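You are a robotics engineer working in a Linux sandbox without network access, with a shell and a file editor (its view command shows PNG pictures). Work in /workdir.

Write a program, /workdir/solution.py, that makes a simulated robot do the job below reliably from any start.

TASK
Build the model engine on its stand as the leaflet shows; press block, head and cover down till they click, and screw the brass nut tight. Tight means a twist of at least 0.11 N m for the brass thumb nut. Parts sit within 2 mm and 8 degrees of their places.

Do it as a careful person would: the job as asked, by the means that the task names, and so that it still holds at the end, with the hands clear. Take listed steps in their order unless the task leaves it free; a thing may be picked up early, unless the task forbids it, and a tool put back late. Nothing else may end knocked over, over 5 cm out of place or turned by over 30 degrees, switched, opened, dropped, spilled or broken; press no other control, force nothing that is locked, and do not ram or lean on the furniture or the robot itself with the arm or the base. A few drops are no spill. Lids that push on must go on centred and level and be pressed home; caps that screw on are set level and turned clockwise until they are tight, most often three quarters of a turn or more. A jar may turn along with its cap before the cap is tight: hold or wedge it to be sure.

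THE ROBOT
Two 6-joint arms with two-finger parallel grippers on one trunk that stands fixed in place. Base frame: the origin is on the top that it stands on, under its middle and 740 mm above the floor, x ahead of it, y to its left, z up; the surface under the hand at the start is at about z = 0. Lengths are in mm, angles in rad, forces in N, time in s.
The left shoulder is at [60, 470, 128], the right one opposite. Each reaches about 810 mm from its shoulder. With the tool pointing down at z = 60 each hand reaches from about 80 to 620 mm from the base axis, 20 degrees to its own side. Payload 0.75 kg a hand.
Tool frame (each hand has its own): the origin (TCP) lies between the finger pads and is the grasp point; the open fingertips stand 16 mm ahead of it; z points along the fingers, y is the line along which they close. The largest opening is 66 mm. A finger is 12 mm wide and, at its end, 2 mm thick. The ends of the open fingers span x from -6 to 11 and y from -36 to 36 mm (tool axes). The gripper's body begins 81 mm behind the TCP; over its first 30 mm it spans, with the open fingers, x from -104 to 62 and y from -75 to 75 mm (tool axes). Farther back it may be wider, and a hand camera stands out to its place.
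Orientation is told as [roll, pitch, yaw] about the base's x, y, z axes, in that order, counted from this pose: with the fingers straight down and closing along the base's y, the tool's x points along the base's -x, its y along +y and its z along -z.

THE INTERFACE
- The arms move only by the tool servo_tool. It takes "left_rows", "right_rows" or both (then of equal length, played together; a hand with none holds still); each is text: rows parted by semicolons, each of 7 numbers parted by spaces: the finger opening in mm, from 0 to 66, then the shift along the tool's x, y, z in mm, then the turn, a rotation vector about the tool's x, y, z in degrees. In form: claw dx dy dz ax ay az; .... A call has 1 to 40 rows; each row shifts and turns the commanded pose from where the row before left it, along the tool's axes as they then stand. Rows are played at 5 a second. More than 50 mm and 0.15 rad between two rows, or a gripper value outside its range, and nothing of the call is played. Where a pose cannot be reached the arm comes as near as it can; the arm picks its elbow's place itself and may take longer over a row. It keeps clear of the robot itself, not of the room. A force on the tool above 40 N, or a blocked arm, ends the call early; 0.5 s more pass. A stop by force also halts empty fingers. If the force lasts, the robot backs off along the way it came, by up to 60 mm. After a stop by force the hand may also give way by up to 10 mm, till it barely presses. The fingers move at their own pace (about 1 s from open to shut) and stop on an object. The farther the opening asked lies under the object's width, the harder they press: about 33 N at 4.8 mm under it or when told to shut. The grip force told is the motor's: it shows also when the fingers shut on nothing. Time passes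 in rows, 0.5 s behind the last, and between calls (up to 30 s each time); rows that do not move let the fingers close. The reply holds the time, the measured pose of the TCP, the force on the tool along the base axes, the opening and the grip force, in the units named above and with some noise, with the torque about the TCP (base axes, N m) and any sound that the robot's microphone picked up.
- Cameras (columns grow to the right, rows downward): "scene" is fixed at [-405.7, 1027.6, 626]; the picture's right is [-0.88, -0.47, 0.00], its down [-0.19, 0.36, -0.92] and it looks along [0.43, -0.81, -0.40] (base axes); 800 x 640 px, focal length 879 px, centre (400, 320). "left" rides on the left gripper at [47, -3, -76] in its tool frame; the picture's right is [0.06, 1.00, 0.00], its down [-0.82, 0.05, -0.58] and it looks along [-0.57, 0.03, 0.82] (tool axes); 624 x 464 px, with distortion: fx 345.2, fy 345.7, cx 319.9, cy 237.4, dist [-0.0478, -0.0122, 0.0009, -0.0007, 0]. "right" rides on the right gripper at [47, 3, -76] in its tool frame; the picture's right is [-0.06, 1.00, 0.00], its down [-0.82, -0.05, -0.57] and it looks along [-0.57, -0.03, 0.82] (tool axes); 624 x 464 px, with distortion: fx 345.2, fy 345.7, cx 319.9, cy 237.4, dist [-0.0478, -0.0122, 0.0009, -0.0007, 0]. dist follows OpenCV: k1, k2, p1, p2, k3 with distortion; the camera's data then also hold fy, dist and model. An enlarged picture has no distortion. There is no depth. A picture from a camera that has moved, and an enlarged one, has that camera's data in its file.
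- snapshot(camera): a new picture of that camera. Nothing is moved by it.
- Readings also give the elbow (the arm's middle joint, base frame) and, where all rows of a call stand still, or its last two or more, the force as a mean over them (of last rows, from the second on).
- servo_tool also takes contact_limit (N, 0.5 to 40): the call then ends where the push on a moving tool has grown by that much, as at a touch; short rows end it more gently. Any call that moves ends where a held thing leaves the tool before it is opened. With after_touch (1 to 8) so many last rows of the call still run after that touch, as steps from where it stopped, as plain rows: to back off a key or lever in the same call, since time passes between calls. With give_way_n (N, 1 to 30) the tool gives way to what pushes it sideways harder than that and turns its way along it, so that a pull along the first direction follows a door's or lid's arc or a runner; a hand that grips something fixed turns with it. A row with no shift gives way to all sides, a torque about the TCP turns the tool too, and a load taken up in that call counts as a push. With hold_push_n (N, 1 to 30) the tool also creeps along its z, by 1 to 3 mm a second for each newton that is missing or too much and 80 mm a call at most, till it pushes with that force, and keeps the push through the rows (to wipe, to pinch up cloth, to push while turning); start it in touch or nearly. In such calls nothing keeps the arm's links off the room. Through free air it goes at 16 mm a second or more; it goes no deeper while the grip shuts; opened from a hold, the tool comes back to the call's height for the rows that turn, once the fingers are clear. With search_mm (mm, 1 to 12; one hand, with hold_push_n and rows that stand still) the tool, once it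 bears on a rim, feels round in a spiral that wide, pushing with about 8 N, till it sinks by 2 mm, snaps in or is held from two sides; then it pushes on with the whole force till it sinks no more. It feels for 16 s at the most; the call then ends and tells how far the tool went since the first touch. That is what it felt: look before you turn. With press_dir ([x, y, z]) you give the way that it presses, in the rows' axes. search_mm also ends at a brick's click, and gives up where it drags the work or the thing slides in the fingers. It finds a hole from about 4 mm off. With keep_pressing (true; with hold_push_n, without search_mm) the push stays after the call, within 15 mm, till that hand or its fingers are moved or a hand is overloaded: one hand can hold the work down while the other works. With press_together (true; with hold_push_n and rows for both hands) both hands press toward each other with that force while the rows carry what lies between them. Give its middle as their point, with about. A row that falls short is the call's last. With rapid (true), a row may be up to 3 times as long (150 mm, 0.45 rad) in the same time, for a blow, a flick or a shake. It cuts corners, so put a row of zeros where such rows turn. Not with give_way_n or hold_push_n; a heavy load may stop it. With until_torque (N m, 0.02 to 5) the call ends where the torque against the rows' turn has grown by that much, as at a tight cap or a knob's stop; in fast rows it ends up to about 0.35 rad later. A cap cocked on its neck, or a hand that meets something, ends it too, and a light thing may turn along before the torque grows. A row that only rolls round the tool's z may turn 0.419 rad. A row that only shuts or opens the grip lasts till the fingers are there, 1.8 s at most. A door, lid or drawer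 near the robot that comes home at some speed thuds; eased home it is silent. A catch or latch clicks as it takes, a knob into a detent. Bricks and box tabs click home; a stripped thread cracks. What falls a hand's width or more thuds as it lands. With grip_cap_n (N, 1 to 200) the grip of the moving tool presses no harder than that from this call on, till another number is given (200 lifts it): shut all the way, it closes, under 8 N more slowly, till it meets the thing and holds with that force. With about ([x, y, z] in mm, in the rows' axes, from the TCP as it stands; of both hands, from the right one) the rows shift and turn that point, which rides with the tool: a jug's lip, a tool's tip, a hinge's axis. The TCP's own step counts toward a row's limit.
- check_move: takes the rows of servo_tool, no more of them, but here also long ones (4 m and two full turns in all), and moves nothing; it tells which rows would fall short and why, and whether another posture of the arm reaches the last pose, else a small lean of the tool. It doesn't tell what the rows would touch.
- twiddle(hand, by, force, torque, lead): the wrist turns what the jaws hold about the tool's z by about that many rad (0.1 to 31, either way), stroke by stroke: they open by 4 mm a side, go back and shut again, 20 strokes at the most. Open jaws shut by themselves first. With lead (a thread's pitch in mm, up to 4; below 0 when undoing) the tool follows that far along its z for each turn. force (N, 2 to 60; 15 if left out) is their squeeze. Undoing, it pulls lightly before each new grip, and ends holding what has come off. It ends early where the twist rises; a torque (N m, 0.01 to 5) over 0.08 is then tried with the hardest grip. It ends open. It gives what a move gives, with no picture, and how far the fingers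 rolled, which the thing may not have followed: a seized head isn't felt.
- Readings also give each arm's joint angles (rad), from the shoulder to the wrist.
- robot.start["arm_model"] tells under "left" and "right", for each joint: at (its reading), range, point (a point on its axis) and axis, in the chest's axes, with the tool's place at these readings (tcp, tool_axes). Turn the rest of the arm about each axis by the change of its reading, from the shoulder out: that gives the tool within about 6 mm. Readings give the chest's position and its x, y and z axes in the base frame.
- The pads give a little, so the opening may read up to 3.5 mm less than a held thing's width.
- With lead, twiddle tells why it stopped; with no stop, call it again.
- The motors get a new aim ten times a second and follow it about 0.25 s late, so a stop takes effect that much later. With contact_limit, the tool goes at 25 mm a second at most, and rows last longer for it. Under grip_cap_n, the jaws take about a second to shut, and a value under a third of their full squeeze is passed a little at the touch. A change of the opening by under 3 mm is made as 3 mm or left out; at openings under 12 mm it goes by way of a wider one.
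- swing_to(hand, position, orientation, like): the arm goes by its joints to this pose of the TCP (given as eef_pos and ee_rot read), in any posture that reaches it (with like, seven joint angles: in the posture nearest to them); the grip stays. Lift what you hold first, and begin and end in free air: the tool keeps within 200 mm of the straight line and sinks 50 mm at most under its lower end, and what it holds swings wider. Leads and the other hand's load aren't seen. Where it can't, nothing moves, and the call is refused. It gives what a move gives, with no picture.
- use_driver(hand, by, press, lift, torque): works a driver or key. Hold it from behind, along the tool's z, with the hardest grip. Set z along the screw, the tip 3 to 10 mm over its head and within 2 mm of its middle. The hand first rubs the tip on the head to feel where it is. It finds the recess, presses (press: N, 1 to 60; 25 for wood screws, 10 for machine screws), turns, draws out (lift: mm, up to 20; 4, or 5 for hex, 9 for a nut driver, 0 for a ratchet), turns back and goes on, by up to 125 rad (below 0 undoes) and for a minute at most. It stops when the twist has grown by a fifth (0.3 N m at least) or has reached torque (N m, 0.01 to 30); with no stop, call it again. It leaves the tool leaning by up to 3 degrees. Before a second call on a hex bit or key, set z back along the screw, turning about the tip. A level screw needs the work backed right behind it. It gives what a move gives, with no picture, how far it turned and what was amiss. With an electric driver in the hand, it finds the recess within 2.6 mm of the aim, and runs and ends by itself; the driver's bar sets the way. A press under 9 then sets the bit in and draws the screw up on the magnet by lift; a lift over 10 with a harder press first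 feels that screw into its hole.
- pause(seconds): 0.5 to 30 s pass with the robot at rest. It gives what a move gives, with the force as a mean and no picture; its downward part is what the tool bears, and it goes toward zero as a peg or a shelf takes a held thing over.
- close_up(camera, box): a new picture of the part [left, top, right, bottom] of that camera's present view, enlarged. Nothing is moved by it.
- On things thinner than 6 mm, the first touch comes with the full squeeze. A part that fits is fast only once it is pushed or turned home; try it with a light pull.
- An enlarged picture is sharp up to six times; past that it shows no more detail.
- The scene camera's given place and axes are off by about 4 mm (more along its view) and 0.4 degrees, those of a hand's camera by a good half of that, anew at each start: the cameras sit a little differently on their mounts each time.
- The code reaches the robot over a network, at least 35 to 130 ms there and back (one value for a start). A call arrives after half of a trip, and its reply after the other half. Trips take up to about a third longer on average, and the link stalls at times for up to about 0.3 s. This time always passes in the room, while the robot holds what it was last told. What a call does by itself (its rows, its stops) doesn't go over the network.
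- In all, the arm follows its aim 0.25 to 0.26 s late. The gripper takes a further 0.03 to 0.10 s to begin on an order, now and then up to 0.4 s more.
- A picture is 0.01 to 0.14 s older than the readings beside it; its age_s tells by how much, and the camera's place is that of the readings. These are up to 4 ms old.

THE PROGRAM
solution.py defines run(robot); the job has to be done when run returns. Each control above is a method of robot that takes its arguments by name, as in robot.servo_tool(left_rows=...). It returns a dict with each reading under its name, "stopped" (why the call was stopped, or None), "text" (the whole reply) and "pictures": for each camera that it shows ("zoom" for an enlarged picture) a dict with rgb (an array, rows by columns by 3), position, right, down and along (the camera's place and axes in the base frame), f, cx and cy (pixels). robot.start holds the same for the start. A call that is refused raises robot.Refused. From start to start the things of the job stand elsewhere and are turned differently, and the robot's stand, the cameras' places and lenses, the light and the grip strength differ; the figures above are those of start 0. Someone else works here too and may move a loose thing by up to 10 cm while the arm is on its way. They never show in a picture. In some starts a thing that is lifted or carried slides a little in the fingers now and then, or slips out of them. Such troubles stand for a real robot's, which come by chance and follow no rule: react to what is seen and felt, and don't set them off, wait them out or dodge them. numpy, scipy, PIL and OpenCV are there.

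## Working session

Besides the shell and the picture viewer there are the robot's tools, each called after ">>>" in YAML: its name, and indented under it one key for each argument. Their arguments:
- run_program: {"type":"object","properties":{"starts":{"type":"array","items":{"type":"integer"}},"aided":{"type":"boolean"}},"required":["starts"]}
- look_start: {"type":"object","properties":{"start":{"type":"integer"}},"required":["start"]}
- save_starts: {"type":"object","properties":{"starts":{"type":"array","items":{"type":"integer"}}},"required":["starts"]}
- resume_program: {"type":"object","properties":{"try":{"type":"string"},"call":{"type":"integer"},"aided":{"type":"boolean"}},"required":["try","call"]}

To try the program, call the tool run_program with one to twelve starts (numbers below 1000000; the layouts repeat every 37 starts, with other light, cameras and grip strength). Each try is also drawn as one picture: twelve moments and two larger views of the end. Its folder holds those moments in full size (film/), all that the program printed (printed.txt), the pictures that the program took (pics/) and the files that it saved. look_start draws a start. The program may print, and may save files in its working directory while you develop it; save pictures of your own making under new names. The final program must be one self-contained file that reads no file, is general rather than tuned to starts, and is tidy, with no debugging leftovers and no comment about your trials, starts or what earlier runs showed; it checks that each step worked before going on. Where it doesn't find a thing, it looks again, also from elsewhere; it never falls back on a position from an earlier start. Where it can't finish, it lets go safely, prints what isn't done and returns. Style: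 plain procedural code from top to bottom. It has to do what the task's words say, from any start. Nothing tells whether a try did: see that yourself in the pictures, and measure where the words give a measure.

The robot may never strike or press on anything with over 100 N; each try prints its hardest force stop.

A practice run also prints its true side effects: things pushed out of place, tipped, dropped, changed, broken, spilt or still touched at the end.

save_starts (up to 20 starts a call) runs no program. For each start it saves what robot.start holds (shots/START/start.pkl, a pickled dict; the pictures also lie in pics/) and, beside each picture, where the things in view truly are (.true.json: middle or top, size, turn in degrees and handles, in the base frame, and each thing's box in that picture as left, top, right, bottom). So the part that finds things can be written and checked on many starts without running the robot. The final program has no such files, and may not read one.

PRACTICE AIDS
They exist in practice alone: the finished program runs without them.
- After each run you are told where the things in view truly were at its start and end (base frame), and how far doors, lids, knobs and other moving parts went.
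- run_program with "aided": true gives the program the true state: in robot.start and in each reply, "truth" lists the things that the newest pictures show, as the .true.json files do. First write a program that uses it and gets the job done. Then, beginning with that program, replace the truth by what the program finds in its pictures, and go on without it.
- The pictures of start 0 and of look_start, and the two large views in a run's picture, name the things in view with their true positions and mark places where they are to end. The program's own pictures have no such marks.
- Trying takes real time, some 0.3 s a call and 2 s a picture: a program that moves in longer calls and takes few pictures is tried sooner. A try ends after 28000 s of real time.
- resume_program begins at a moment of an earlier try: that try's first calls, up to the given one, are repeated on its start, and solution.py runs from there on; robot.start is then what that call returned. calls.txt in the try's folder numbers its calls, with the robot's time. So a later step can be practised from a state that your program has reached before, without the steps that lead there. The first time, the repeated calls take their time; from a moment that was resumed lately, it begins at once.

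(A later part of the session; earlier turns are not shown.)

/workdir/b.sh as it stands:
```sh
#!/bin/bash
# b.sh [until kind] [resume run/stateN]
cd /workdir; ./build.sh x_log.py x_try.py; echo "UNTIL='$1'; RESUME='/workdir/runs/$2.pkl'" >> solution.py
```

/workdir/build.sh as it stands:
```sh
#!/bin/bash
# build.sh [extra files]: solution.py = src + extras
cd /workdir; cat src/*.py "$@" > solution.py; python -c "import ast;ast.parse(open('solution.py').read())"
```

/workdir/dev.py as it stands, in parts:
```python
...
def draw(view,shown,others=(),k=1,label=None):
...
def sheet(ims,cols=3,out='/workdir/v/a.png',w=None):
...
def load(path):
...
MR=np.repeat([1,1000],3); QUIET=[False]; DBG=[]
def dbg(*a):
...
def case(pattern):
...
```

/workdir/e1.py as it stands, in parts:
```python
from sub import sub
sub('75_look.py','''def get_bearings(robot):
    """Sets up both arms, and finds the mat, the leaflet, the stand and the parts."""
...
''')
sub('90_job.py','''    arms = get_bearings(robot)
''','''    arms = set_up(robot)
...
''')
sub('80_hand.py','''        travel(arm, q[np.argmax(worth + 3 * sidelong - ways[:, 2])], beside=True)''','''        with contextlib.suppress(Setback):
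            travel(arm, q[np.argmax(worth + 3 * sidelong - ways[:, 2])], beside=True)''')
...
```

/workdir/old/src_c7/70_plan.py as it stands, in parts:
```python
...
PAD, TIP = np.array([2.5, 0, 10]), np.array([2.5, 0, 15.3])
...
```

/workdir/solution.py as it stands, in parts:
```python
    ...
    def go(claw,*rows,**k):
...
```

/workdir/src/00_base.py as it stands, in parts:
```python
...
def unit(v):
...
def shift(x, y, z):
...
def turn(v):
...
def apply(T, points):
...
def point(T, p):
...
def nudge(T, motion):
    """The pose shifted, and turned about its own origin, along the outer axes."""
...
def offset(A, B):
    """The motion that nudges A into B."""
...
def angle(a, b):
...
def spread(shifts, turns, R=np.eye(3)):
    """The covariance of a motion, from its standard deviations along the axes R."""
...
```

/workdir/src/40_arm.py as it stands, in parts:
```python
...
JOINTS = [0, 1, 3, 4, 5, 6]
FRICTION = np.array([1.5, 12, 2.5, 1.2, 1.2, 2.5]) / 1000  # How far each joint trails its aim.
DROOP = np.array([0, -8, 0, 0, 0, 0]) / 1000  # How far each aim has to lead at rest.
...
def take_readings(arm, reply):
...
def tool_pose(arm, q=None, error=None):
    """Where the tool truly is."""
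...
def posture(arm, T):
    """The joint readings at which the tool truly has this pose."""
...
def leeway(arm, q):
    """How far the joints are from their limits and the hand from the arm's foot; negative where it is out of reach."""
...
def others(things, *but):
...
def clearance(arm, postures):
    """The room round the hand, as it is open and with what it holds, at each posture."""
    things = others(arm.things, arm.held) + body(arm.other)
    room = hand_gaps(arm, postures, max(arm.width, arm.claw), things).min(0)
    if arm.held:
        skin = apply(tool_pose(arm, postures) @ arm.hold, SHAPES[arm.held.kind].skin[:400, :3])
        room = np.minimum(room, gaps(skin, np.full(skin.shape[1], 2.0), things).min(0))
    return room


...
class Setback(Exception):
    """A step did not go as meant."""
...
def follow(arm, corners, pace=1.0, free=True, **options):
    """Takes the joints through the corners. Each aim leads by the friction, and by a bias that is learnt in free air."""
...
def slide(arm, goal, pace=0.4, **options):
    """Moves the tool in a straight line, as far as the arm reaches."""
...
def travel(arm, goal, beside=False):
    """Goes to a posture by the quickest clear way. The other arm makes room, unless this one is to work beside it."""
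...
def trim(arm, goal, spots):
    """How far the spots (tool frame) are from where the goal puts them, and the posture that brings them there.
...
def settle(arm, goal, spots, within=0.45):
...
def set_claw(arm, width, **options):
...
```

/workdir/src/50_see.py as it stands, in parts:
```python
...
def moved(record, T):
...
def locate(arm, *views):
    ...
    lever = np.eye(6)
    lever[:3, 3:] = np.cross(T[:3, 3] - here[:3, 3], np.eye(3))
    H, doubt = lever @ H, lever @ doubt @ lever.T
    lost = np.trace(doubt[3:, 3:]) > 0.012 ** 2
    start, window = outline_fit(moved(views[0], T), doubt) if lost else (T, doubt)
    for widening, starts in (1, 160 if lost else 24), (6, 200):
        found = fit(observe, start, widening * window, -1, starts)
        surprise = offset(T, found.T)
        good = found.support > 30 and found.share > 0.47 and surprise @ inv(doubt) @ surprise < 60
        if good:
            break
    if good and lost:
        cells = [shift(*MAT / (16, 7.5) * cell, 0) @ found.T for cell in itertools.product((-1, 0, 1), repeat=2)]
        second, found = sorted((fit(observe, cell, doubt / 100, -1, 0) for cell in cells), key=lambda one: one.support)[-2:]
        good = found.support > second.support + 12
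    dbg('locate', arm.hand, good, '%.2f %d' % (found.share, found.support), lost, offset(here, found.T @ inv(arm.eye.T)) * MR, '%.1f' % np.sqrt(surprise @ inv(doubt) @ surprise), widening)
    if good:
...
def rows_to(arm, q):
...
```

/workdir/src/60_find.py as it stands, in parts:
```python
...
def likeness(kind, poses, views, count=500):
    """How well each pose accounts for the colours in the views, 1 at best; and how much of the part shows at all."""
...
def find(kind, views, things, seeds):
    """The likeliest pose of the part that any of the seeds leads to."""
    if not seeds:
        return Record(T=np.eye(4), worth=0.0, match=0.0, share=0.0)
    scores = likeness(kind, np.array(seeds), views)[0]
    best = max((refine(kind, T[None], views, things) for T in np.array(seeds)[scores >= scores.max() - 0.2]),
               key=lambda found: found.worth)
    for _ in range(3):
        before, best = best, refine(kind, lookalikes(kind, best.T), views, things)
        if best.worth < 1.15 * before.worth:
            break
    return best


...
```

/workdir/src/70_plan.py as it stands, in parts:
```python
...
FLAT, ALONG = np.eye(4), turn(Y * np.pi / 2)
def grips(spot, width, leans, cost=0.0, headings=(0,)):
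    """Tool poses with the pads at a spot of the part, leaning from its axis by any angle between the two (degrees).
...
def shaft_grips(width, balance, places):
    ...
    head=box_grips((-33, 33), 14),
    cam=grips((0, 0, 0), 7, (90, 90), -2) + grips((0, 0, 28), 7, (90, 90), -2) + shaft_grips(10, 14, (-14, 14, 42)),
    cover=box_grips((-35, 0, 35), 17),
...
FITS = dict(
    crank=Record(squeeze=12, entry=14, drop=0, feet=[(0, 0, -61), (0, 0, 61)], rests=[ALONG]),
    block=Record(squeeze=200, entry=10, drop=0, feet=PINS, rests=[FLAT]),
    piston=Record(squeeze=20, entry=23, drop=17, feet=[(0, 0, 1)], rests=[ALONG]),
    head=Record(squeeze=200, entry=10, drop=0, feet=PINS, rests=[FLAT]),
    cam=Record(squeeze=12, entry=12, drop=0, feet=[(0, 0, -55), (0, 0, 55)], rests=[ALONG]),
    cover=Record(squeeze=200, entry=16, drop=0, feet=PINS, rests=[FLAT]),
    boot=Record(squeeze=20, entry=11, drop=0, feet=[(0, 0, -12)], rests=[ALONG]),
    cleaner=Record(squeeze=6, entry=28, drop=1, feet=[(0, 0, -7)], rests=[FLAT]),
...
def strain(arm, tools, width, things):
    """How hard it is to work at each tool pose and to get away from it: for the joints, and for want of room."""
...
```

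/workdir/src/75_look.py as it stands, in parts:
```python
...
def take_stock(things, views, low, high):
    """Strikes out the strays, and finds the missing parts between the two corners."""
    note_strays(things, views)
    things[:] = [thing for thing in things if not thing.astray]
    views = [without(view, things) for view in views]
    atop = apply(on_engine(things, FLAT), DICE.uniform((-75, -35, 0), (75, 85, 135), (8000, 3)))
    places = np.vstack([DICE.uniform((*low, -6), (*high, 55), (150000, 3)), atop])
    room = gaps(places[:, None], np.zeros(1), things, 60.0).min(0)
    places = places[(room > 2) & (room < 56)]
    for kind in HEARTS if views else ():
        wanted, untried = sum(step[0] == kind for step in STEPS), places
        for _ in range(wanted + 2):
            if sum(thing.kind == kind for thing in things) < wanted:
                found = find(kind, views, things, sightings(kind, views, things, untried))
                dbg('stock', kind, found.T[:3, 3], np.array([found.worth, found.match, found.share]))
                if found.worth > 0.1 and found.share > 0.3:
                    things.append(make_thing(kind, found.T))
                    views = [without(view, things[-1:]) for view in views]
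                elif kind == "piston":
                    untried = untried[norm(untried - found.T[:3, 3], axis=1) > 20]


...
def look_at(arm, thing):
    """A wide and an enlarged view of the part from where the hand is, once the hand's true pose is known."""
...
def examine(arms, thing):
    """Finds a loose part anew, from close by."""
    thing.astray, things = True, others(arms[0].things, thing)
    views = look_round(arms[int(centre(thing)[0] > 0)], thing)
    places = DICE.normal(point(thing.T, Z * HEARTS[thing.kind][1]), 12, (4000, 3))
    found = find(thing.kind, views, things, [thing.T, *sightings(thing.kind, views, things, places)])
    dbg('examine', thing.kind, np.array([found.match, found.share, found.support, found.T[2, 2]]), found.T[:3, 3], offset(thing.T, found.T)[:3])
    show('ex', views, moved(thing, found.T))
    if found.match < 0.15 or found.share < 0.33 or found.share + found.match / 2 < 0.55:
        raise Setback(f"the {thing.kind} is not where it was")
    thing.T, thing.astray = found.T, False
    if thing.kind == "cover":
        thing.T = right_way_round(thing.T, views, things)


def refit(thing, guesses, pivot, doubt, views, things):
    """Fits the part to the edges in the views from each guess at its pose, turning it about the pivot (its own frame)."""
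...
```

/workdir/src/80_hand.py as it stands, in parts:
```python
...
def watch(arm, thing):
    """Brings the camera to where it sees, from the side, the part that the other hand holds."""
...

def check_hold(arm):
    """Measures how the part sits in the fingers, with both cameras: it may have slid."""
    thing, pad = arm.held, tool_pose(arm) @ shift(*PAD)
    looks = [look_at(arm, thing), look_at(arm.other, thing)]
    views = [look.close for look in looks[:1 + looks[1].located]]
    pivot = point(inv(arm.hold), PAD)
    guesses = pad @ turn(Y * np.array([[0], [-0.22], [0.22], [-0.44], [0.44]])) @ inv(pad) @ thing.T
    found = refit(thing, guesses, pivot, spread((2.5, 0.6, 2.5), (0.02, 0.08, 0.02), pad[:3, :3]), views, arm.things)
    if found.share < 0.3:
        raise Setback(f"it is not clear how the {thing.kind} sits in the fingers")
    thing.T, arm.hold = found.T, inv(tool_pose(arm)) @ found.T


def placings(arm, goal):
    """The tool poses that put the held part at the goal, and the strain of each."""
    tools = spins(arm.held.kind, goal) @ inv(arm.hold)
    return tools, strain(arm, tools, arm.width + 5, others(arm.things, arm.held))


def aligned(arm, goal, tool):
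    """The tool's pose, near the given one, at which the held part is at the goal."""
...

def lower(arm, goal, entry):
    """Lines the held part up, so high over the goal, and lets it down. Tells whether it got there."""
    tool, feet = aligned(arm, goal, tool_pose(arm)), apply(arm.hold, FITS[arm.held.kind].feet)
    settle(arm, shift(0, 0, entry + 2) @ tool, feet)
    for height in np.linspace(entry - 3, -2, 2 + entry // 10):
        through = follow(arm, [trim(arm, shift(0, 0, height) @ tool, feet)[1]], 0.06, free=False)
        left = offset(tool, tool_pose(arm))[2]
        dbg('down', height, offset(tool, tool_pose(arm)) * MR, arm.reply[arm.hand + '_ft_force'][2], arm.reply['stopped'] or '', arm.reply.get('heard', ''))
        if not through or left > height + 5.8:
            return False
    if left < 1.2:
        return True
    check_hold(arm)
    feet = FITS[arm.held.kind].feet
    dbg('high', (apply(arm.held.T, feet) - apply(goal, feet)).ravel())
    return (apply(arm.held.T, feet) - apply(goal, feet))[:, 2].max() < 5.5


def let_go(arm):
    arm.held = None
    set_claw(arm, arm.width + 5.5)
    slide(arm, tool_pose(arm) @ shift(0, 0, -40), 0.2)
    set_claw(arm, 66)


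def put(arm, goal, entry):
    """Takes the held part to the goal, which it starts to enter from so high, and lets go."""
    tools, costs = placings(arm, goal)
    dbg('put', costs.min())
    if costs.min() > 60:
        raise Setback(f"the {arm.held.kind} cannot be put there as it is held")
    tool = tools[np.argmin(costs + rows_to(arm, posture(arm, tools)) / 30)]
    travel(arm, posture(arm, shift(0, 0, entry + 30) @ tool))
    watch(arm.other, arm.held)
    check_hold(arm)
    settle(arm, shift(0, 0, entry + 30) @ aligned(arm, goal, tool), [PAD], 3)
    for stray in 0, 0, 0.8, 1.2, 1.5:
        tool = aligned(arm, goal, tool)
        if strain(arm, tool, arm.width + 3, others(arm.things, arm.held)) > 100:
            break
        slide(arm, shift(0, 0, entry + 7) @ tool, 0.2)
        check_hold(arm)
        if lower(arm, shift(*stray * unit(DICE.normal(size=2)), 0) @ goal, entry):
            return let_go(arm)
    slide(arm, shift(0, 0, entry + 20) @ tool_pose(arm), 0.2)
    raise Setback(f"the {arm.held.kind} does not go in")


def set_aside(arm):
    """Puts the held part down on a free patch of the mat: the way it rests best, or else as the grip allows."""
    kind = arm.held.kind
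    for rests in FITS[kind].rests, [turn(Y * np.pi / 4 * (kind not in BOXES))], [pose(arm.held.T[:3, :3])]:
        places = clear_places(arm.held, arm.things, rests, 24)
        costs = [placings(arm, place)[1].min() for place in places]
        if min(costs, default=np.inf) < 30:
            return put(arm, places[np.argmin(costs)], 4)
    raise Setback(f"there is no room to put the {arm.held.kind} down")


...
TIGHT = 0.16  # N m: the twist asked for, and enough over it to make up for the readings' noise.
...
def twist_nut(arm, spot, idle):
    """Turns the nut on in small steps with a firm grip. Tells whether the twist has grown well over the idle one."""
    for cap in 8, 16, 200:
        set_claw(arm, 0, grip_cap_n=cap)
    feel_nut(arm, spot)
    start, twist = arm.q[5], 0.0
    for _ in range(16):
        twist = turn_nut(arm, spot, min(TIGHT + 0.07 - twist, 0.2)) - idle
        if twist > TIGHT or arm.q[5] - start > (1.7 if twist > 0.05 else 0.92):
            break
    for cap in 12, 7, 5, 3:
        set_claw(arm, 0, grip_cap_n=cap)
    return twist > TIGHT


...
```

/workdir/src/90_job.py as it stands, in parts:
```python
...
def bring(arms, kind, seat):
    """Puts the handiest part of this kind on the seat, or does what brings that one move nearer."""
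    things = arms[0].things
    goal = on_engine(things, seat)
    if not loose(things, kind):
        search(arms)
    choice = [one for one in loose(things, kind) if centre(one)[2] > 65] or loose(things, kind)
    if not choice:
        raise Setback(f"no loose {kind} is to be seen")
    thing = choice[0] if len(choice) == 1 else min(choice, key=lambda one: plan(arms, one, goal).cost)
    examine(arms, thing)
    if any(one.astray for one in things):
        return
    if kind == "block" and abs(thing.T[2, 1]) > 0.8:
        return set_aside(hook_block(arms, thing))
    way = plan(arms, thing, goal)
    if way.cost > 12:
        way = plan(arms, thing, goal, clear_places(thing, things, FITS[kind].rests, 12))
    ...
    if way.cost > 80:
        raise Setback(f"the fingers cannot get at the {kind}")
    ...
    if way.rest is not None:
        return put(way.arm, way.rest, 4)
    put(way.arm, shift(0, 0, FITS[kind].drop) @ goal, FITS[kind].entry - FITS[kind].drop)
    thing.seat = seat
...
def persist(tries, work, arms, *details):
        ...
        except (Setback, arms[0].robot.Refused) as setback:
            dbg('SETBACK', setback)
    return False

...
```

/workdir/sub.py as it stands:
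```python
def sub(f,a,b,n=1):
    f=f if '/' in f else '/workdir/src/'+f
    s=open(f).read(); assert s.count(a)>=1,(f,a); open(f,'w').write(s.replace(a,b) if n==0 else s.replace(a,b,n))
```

```bash
cd /workdir; awk 'NR<=6 || NR%8==0 || /thud/' runs/054_start5/dbg.txt; wc -l runs/054_start5/dbg.txt
```

```text
0 B None ([198.0, -37.0, 189.0], 0) 
1 B ([198.0, -36.0, 189.0], 4) ([198.0, -36.0, 189.0], 0) 
2 B ([198.0, -36.0, 189.0], 5) ([198.0, -36.0, 189.0], 0) 
3 B ([198.0, -36.0, 189.0], 4) ([198.0, -36.0, 189.0], 0) 
4 B ([198.0, -36.0, 190.0], 7) ([198.0, -36.0, 189.0], 0) 
5 B ([198.0, -36.0, 189.0], 5) ([198.0, -36.0, 189.0], 0) 
7 B ([198.0, -36.0, 189.0], 5) ([198.0, -36.0, 189.0], 0) 
15 B ([199.0, -36.0, 189.0], 4) ([199.0, -36.0, 189.0], 0) 
23 B ([199.0, -36.0, 189.0], 5) ([198.0, -36.0, 189.0], 0) 
31 C ([199.0, -36.0, 189.0], 5) ([199.0, -36.0, 188.0], 0) 
39 C ([198.0, -36.0, 189.0], 4) ([199.0, -36.0, 189.0], 0) 
47 C ([199.0, -36.0, 189.0], 3) ([199.0, -36.0, 189.0], 0) 
55 C ([199.0, -36.0, 189.0], 7) ([199.0, -36.0, 189.0], 0) 
63 A ([198.0, -36.0, 189.0], 4) ([198.0, -36.0, 189.0], 0) 
71 A ([199.0, -36.0, 189.0], 4) ([199.0, -36.0, 189.0], 0) 
79 A ([199.0, -35.0, 189.0], 7) ([198.0, -36.0, 189.0], 0) 
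87 A ([198.0, -36.0, 189.0], 5) ([198.0, -36.0, 189.0], 0) 
95 A ([198.0, -36.0, 189.0], 4) ([198.0, -36.0, 188.0], 0) 
103 A ([198.0, -37.0, 190.0], 5) ([198.0, -36.0, 189.0], 0) 
109 A ([199.0, -38.0, 190.0], 5) ([200.0, -37.0, 189.0], 0) thud
111 A ([199.0, -37.0, 189.0], 2) ([199.0, -37.0, 188.0], 0) 
119 A ([200.0, -36.0, 189.0], 5) ([199.0, -36.0, 189.0], 5) 
120 runs/054_start5/dbg.txt
```

```bash
cd /workdir && python - <<'EOF'
exec(open('sub.py').read())
sub('70_plan.py','''cam=grips((0, 0, 0), 7, (90, 90), -2) + grips((0, 0, 28), 7, (90, 90), -2) + shaft_grips(10, 14, (-14, 14, 42)),''',
 '''cam=grips((0, 0, 0), 10, (90, 90), -2) + grips((0, 0, 28), 10, (90, 90), -2) + shaft_grips(11, 14, (-14, 14, 42)),''')
sub('40_arm.py','[1.5, 12, 2.5, 1.2, 1.2, 2.5]','[2.3, 13, 6, 2, 3, 2.5]')
sub('50_see.py','surprise @ inv(doubt) @ surprise < 60','surprise @ inv(doubt + spread(0.7, 0.003)) @ surprise < 60')
sub('80_hand.py','''    arm.held = None
    set_claw(arm, arm.width + 5.5)''','''    if arm.held:
        arm.held = None
        ease_grip(arm)
    set_claw(arm, arm.width + 5.5)''')
sub('80_hand.py','''def let_go(arm):''','''def ease_grip(arm):
    """Slackens the grip by degrees: a sudden release may jolt the engine, and throw the boots out of it."""
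    for cap in 12, 7, 5, 3:
        set_claw(arm, 0, grip_cap_n=cap)


def let_go(arm):''')
sub('80_hand.py','''    for cap in 12, 7, 5, 3:
        set_claw(arm, 0, grip_cap_n=cap)
    return twist > TIGHT''','''    ease_grip(arm)
    return twist > TIGHT''')
EOF
grep -E "stock piston|examine piston|PLAN piston|SETBACK" runs/053_start41/dbg.txt | cut -c1-140 | sed -n 7,45p; grep -h "examine" runs/053_*/dbg.txt | awk '{gsub(/[\[\]]/," "); print $4,$5,$6}' | sort -k1,1 -k2,2n | awk '{c[$1]++; if(c[$1]<=4) printf "%s %s %s; ",$1,$2,$3}'
```

```text
[49 108] SETBACK the crank has slipped from the fingers
[64 126] stock piston [ 20.59 -61.85  55.1 ] [0.02 0.07 0.26]
[64 126] stock piston [ 21.03 -61.93  54.81] [0.02 0.07 0.27]
[64 126] stock piston [  3.76 -56.51  66.04] [0.01 0.06 0.17]
[64 126] stock piston [ 34.55 -74.95  58.98] [0.01 0.06 0.23]
[64 126] stock piston [  1.14 -56.4   64.52] [0.01 0.07 0.16]
[64 126] stock piston [-16.57 -54.98  79.82] [0.01 0.04 0.18]
[218 365] examine piston [  0.69   0.66 118.93   1.  ] [-285.34 -107.75   25.26] [ 0.01  0.8  -1.64]
[218 365] PLAN piston 3.6 left 23 [-0.38  0.01 -0.93] True
[264 427] examine piston [  0.56   0.74 179.43   0.  ] [-155.06 -136.63   11.6 ] [ 0.12  2.3  -0.07]
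[264 427] PLAN piston 18.0 left 10 [ 0.12  0.7  -0.71] [  -0.92    0.38    0.   -164.75   28.13   11.47]
[300 493] examine piston [  0.64   0.63 158.98   0.  ] [-167.38   25.88   10.84] [-2.1  -1.41  2.73]
[300 493] PLAN piston 5.1 left 23 [ 0.66 -0.27 -0.7 ] True
[379 599] examine piston [  0.66   0.7  163.65  -0.01] [-311.9  -150.42   11.73] [ 2.31 -0.92 -0.47]
[379 599] PLAN piston 13.3 left 10 [-0.55  0.08 -0.83] [  -0.26    0.97    0.   -225.89  -24.99   11.47]
[419 658] examine piston [  0.73   0.73 186.18   0.  ] [-227.82  -24.79   11.25] [-0.88  0.51  2.02]
[419 658] PLAN piston 5.0 left 23 [ 0.22 -0.69 -0.7 ] True
[520 793] stock piston [  29.71 -103.06   68.45] [0.11 0.38 0.29]
[520 793] stock piston [  13.13 -107.79   27.33] [0.09 0.28 0.31]
[520 793] stock piston [  20.28 -103.91   65.16] [0.09 0.38 0.24]
[520 793] stock piston [  22.2  -106.08   45.91] [0.08 0.29 0.26]
[520 793] stock piston [  44.76 -106.82   60.24] [0.07 0.3  0.24]
[520 793] stock piston [  34.72 -102.88   88.45] [0.12 0.41 0.29]
[520 793] SETBACK no loose piston is to be seen
[550 850] stock piston [ 16.55 -82.1  195.69] [0.   0.54 0.16]
[550 850] stock piston [ 13.34 -83.72 194.79] [0.   0.55 0.18]
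[550 850] stock piston [ 13.93 -83.32 193.6 ] [0.   0.54 0.15]
[550 850] stock piston [ 19.56 -91.01 190.09] [0.   0.51 0.15]
[550 850] stock piston [0. 0. 0.] [0. 0. 0.]
[550 850] stock piston [0. 0. 0.] [0. 0. 0.]
[550 850] SETBACK no loose piston is to be seen
[580 909] stock piston [-405.56  -34.     13.29] [0.16 0.26 0.6 ]
[586 923] examine piston [  0.46   0.6  144.82  -1.  ] [-405.63  -34.11   12.84] [-0.07 -0.12 -0.44]
[586 923] PLAN piston 14.3 left 10 [-0.36 -0.61 -0.71] [   0.84   -0.54    0.   -267.38   45.71   11.47]
[625 985] examine piston [  0.69   0.68 173.52  -0.  ] [-267.03   46.45   11.79] [ 0.09 -0.18  1.32]
[625 985] PLAN piston 4.9 left 23 [-0.48  0.32 -0.82] True
[690 1067] SETBACK the head has moved
[779 1191] SETBACK the fingers missed the cam
[800 1228] SETBACK the fingers missed the cam
block 0.67 0.6; block 0.7 0.65; block 0.7 0.66; block 0.71 0.67; boot 0. 0.18; boot 0.62 0.55; boot 0.66 0.44; boot 0.67 0.47; cam 0.56 0.5; cam 0.59 0.64; cam 0.63 0.66; cam 0.64 0.51; cleaner 0.81 0.74; cleaner 0.82 0.53; cleaner 0.82 0.61; cleaner 0.82 0.72; cover 0.63 0.8; cover 0.63 0.82; cover 0.64 0.76; cover 0.64 0.79; crank 0.08 0.66; crank 0.24 0.59; crank 0.25 0.58; crank 0.27 0.64; head 0.32 0.15; head 0.7 0.58; head 0.71 0.64; head 0.72 0.77; nut 0.27 0.49; nut 0.53 0.47; nut 0.75 0.44; nut 0.79 0.47; piston 0. 0.07; piston 0.46 0.6; piston 0.49 0.48; piston 0.51 0.61; 
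```

```bash
cd /workdir && sed -n '/^def case/,/^def /p' dev.py | head -12; cat > t6.py <<'EOF'
exec(open('/workdir/dev.py').read())
def show(*a): pass
QUIET[0]=True
def raw(path):
    f=open(path+'/log.pkl','rb')
    while True:
        try: yield pickle.load(f)
        except EOFError: return
run='runs/053_start18'; A,_=pickle.load(open(sorted(glob.glob(run+'/state*.pkl'),key=os.path.getmtime)[-1],'rb')); arm=A[1]; ims=[]
for f in sorted(glob.glob(run+'/c09[1-6]*check_hold_cleaner.pkl'))[:6]:
    d=case(f); d=d if isinstance(d,dict) else vars(d); thing,views=d['thing'],d['views']; pad=views[0].T@inv(arm.eye.T)@shift(*PAD)
    t=time.time()
    found=refit(thing,d['guesses'],d['pivot'],d['doubt'],views,d['things']); s0=found.share
    slipped=pad@nudge(FLAT,DICE.normal(size=(3000,6))*(6,0,6,0,0.6,0))@inv(pad)@thing.T
    L=likeness(thing.kind,slipped,views,120)[0]; g=slipped[np.argsort(-L)[:8]]
    found=refit(thing,[found.T,*g],d['pivot'],d['doubt'],views,d['things'])
    print(f[-30:],len(views),'%.2f -> %.2f'%(s0,found.share),np.degrees(angle(found.T[:3,2],Z)),L.max(),(inv(pad)@found.T)[:3,3],(inv(pad)@thing.T)[:3,3],time.time()-t)
    ims+=[draw(v,[moved(thing,found.T)]) for v in views]
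sheet(ims,4,w=400)
EOF
python t6.py
```

```text
def case(pattern):
    k=pickle.loads(zlib.decompress(open(pattern if os.path.exists(pattern) else sorted(glob.glob('/workdir/runs/*'+pattern+'*'))[-1],'rb').read()))
    for v in k['views']: v.rgb=cv2.imdecode(v.rgb,-1).astype(np.float32)
    return Record(**k)
def show(*a): pass
8/c0917_check_hold_cleaner.pkl 2 0.25 -> 0.60 38.719512024993605 0.6334741725044896 [ 1.89 -0.13 -7.94] [-2.1  -0.    0.83] 0.8745212554931641
8/c0923_check_hold_cleaner.pkl 2 0.26 -> 0.43 37.18866735655538 0.7989876509368956 [ 1.55  0.08 -7.66] [-2.1  -0.    0.83] 0.5348775386810303
8/c0930_check_hold_cleaner.pkl 2 0.23 -> 0.26 1.300582002170889 0.635026549801014 [ 1.32 -0.11 -9.16] [-2.1  -0.    0.83] 0.4674956798553467
8/c0937_check_hold_cleaner.pkl 2 0.21 -> 0.39 32.41924243311222 0.7346457091862559 [ 2.27  0.15 -7.52] [-2.1  -0.    0.83] 0.4590628147125244
8/c0944_check_hold_cleaner.pkl 2 0.16 -> 0.36 33.384670547947444 0.6243750071426727 [ 4.02 -0.05 -9.35] [-2.1  -0.    0.83] 0.478879451751709
8/c0951_check_hold_cleaner.pkl 2 0.27 -> 0.70 38.818710224374406 0.7343085876193274 [ 2.05 -0.07 -8.31] [-2.1  -0.    0.83] 0.4648888111114502
```

```bash
cd /workdir && python - <<'EOF'
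exec(open('sub.py').read())
s=open('src/80_hand.py').read()
def cut(a,b): 
    i=s.index(a); return s[i:s.index(b,i)]
sub('80_hand.py',cut('def check_hold','def placings'),'''def check_hold(arm):
    """Measures how the part sits in the fingers, with both cameras: it may have slid. Tells whether that is clear."""
    looks = [look_at(arm, arm.held), look_at(arm.other, arm.held)]
    views = [look.close for look in looks[:1 + looks[1].located]]
    thing, pad, pivot = arm.held, tool_pose(arm) @ shift(*PAD), point(inv(arm.hold), PAD)
    doubt = spread((2.5, 0.6, 2.5), (0.02, 0.08, 0.02), pad[:3, :3])
    guesses = pad @ turn(Y * np.array([[0], [-0.22], [0.22], [-0.44], [0.44]])) @ inv(pad) @ thing.T
    found = refit(thing, guesses, pivot, doubt, views, arm.things)
    if found.share < 0.42:
        slid = pad @ nudge(FLAT, DICE.normal(size=(3000, 6)) * (7, 0, 7, 0, 0.6, 0)) @ inv(pad) @ thing.T
        guesses = slid[np.argsort(-likeness(thing.kind, slid, views, 120)[0])[:10]]
        found = refit(thing, [found.T, *guesses], pivot, doubt, views, arm.things)
    if found.share > 0.3:
        thing.T, arm.hold = found.T, inv(tool_pose(arm)) @ found.T
    return found.share > 0.3


''')
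sub('80_hand.py',cut('def lower','def ease_grip'),'''def realigned(arm, goal, tool, fussy):
    """The same, after a look at how the part is held."""
    if not check_hold(arm) and fussy:
        raise Setback(f"it is not clear how the {arm.held.kind} sits in the fingers")
    tool = aligned(arm, goal, tool)
    if strain(arm, tool, arm.width + 3, others(arm.things, arm.held)) > 100:
        raise Setback(f"the {arm.held.kind} has slid too far in the fingers")
    return tool


def descend(arm, tool, feet, height):
    """Lets the held part down to so high over its goal, and tells how far its feet then are from their places."""
    if not follow(arm, [trim(arm, shift(0, 0, height) @ tool, feet)[1]], 0.06, free=False):
        raise Setback(f"the {arm.held.kind} has met something hard")
    dbg('down', height, offset(tool, tool_pose(arm)) * MR, arm.reply[arm.hand + '_ft_force'][2], arm.reply['stopped'] or '', arm.reply.get('heard', ''), 'feet', (apply(tool_pose(arm), feet) - apply(tool, feet)).mean(0))
    return (apply(tool_pose(arm), feet) - apply(tool, feet)).mean(0)


def lower(arm, goal, entry):
    """Lines the held part up, so high over the goal, and lets it down. Tells whether it got there."""
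    tool, feet = aligned(arm, goal, tool_pose(arm)), apply(arm.hold, FITS[arm.held.kind].feet)
    for wander in 0.9, 1.0, 1.2, 1.5:
        settle(arm, shift(0, 0, entry + 2.5) @ tool, feet)
        miss = descend(arm, tool, feet, entry - 3)
        if norm(miss[:2]) < wander or miss[2] < entry - 3:
            break
    for height in np.linspace(entry - 3, -2, 2 + entry // 10)[1:]:
        left = descend(arm, tool, feet, height)[2]
        if left > height + 5.8:
            return False
    if left < 1.2:
        return True
    check_hold(arm)
    feet = FITS[arm.held.kind].feet
    dbg('high', (apply(arm.held.T, feet) - apply(goal, feet)).ravel())
    return (apply(arm.held.T, feet) - apply(goal, feet))[:, 2].max() < 5.5


''')
sub('80_hand.py',cut('def put(','def set_aside'),'''def put(arm, goal, entry=4, fussy=False):
    """Takes the held part to the goal, which it starts to enter from so high, and lets go.

    If not fussy, wherever it touches down will do.
    """
    tools, costs = placings(arm, goal)
    dbg('put', costs.min())
    if costs.min() > 60:
        raise Setback(f"the {arm.held.kind} cannot be put there as it is held")
    tool = tools[np.argmin(costs + rows_to(arm, posture(arm, tools)) / 30)]
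    travel(arm, posture(arm, shift(0, 0, entry + 30) @ tool))
    watch(arm.other, arm.held)
    tool = realigned(arm, goal, tool, fussy)
    slide(arm, shift(0, 0, entry + 30) @ tool, 0.2)
    settle(arm, shift(0, 0, entry + 30) @ tool, [PAD], 3)
    for stray in 0, 0, 0, 0.8, 1.2, 1.5:
        slide(arm, shift(0, 0, entry + 7) @ tool, 0.2)
        before, tool = tool, realigned(arm, goal, tool, fussy)
        steady = norm(offset(before, tool) / np.repeat([5, 0.1], 3)) < 1
        if steady and (lower(arm, shift(*stray * unit(DICE.normal(size=2)), 0) @ goal, entry) or not fussy):
            return let_go(arm)
    raise Setback(f"the {arm.held.kind} does not go in")


''')
sub('80_hand.py','''    kind = arm.held.kind
    for rests in''','''    kind = arm.held.kind
    slide(arm, shift(0, 0, 30) @ tool_pose(arm), 0.2)
    for rests in''')
sub('80_hand.py','put(arm, places[np.argmin(costs)], 4)','put(arm, places[np.argmin(costs)])')
sub('90_job.py','put(way.arm, way.rest, 4)','put(way.arm, way.rest)')
sub('90_job.py','FITS[kind].entry - FITS[kind].drop)','FITS[kind].entry - FITS[kind].drop, fussy=True)')
sub('90_job.py',"""            dbg('SETBACK', setback)
""","""            print("Setback:", setback)
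            dbg('SETBACK', setback)
""")
sub('70_plan.py','boot=Record(squeeze=20','boot=Record(squeeze=14')
sub('75_look.py','if found.worth > 0.1 and found.share > 0.3:','if found.share > 0.3 and found.worth > (0.05 if found.share > 0.5 else 0.1):')
sub('75_look.py','''    if found.match < 0.15 or found.share < 0.33 or found.share + found.match / 2 < 0.55:
''','''    if found.match < (0.05 if found.support > 200 else 0.15) or found.share < max(0.33, 0.55 - found.match / 2):
''')
sub('60_find.py','worth=0.0, match=0.0, share=0.0)','worth=0.0, match=0.0, share=0.0, support=0.0)')
EOF
cat mk.sh; grep -n "check_hold\|def lower\|def put\|set_claw" mock.py | cut -c1-200; ./lg.sh 053_start5 232 250; python ct.py 053_start5 233 240 xx | cut -c1-330
```

```text
cd /workdir; export OMP_NUM_THREADS=1 OPENBLAS_NUM_THREADS=1; python mock.py $1 > v/a.txt 2>&1 & python mock.py $2 > v/b.txt 2>&1; wait; tail -n 12 v/a.txt v/b.txt | cut -c1-250
[232 361] stray? boot [ 152.84 -149.06 12.61] False
[232 361] engine 0.54 749 [-0.27 0.21 0.8 ]
[232 361] refit piston 2 0.58 31 [ 0.56 -0.21 -15.71 16.32 -36.63 -2441.97]
[232 361] inspect [ 0.71 -0.3 0.25] tilt 0.031
[232 361] === STEP piston
[236 377] SETBACK it found no way there; nothing moved
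[248 392] stock piston [-298.53 -155.54 16.13] [0.37 0.75 0.5 ]

233 368 l 24 66.0 w 66.0 0.0 F -0.5 0.0 2.5  
236 377 l 40 66.0 w 66.0 0.0 F 4.0 -2.9 1.4  
237 379 l 7 66.0 w 66.0 0.1 F -3.0 4.7 -4.5  
239 382 l 14 66.0 w 66.0 0.0 F 0.9 1.5 1.0  
```

```bash
cd /workdir && python - <<'EOF'
exec(open('/workdir/dev.py').read())
f=open('/workdir/runs/053_start5/log.pkl','rb')
A,things=pickle.load(open('runs/053_start5/state232.pkl','rb')); a=A[0]
for i in range(240):
    n,k,r=pickle.load(f)
    if i in (233,236,237,239):
        take_readings(a,r); print(i,r['text'][:420] if i==236 else '',a.q,r['left_joint angles'],leeway(a,a.q))
EOF
grep -l "out of reach" runs/05[3]*/calls.txt runs/046*/calls.txt; grep -h "does not reach" runs/046*/dbg.txt runs/053*/dbg.txt
```

```text
233  [-1.53 -0.06  2.02  0.14  1.54 -2.9 ] [1.531, -0.065, 0.0, 2.018, -0.138, 1.534, 2.896] 0.0763083889874343
236 t: 376.7
left_eef_pos: [136.2, 343.5, 94.9]
left_ee_rot: [-0.075, -0.393, -3.06]
left_ft_force: [4.0, -2.9, 1.4]
left_torque: [0.21, 0.15, -0.09]
left_width: 66.0
left_grip_force: 0.0
left_joint angles: [0.724, -0.379, 0.0, 2.471, 0.229, 1.386, -2.433]
left_elbow: [18.2, 507.2, 429.0]
left hand out of reach, approached as far as the arm can: row 37 (row 37: the arm would meet the robot's body; short by 2.0 mm and 0.0 [-0.72 -0.38  2.47 -0.23  1.39  2.43] [0.724, -0.379, 0.0, 2.471, 0.229, 1.386, -2.433] 0.021866119668389472
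237  [-0.92 -0.25  1.87  0.07  1.49  2.15] [0.918, -0.253, 0.0, 1.868, -0.07, 1.489, -2.155] 0.14700416066576993
239  [-1.64 -0.28  1.97  0.11  1.93  0.14] [1.644, -0.276, 0.0, 1.972, -0.113, 1.929, -0.145] 0.12363747351891918
```

```bash
cd /workdir
./b.sh; df -h /workdir | tail -1; du -sh runs
```

```text
/dev/vda        252G   19G   63G  23% /
16G	runs
```

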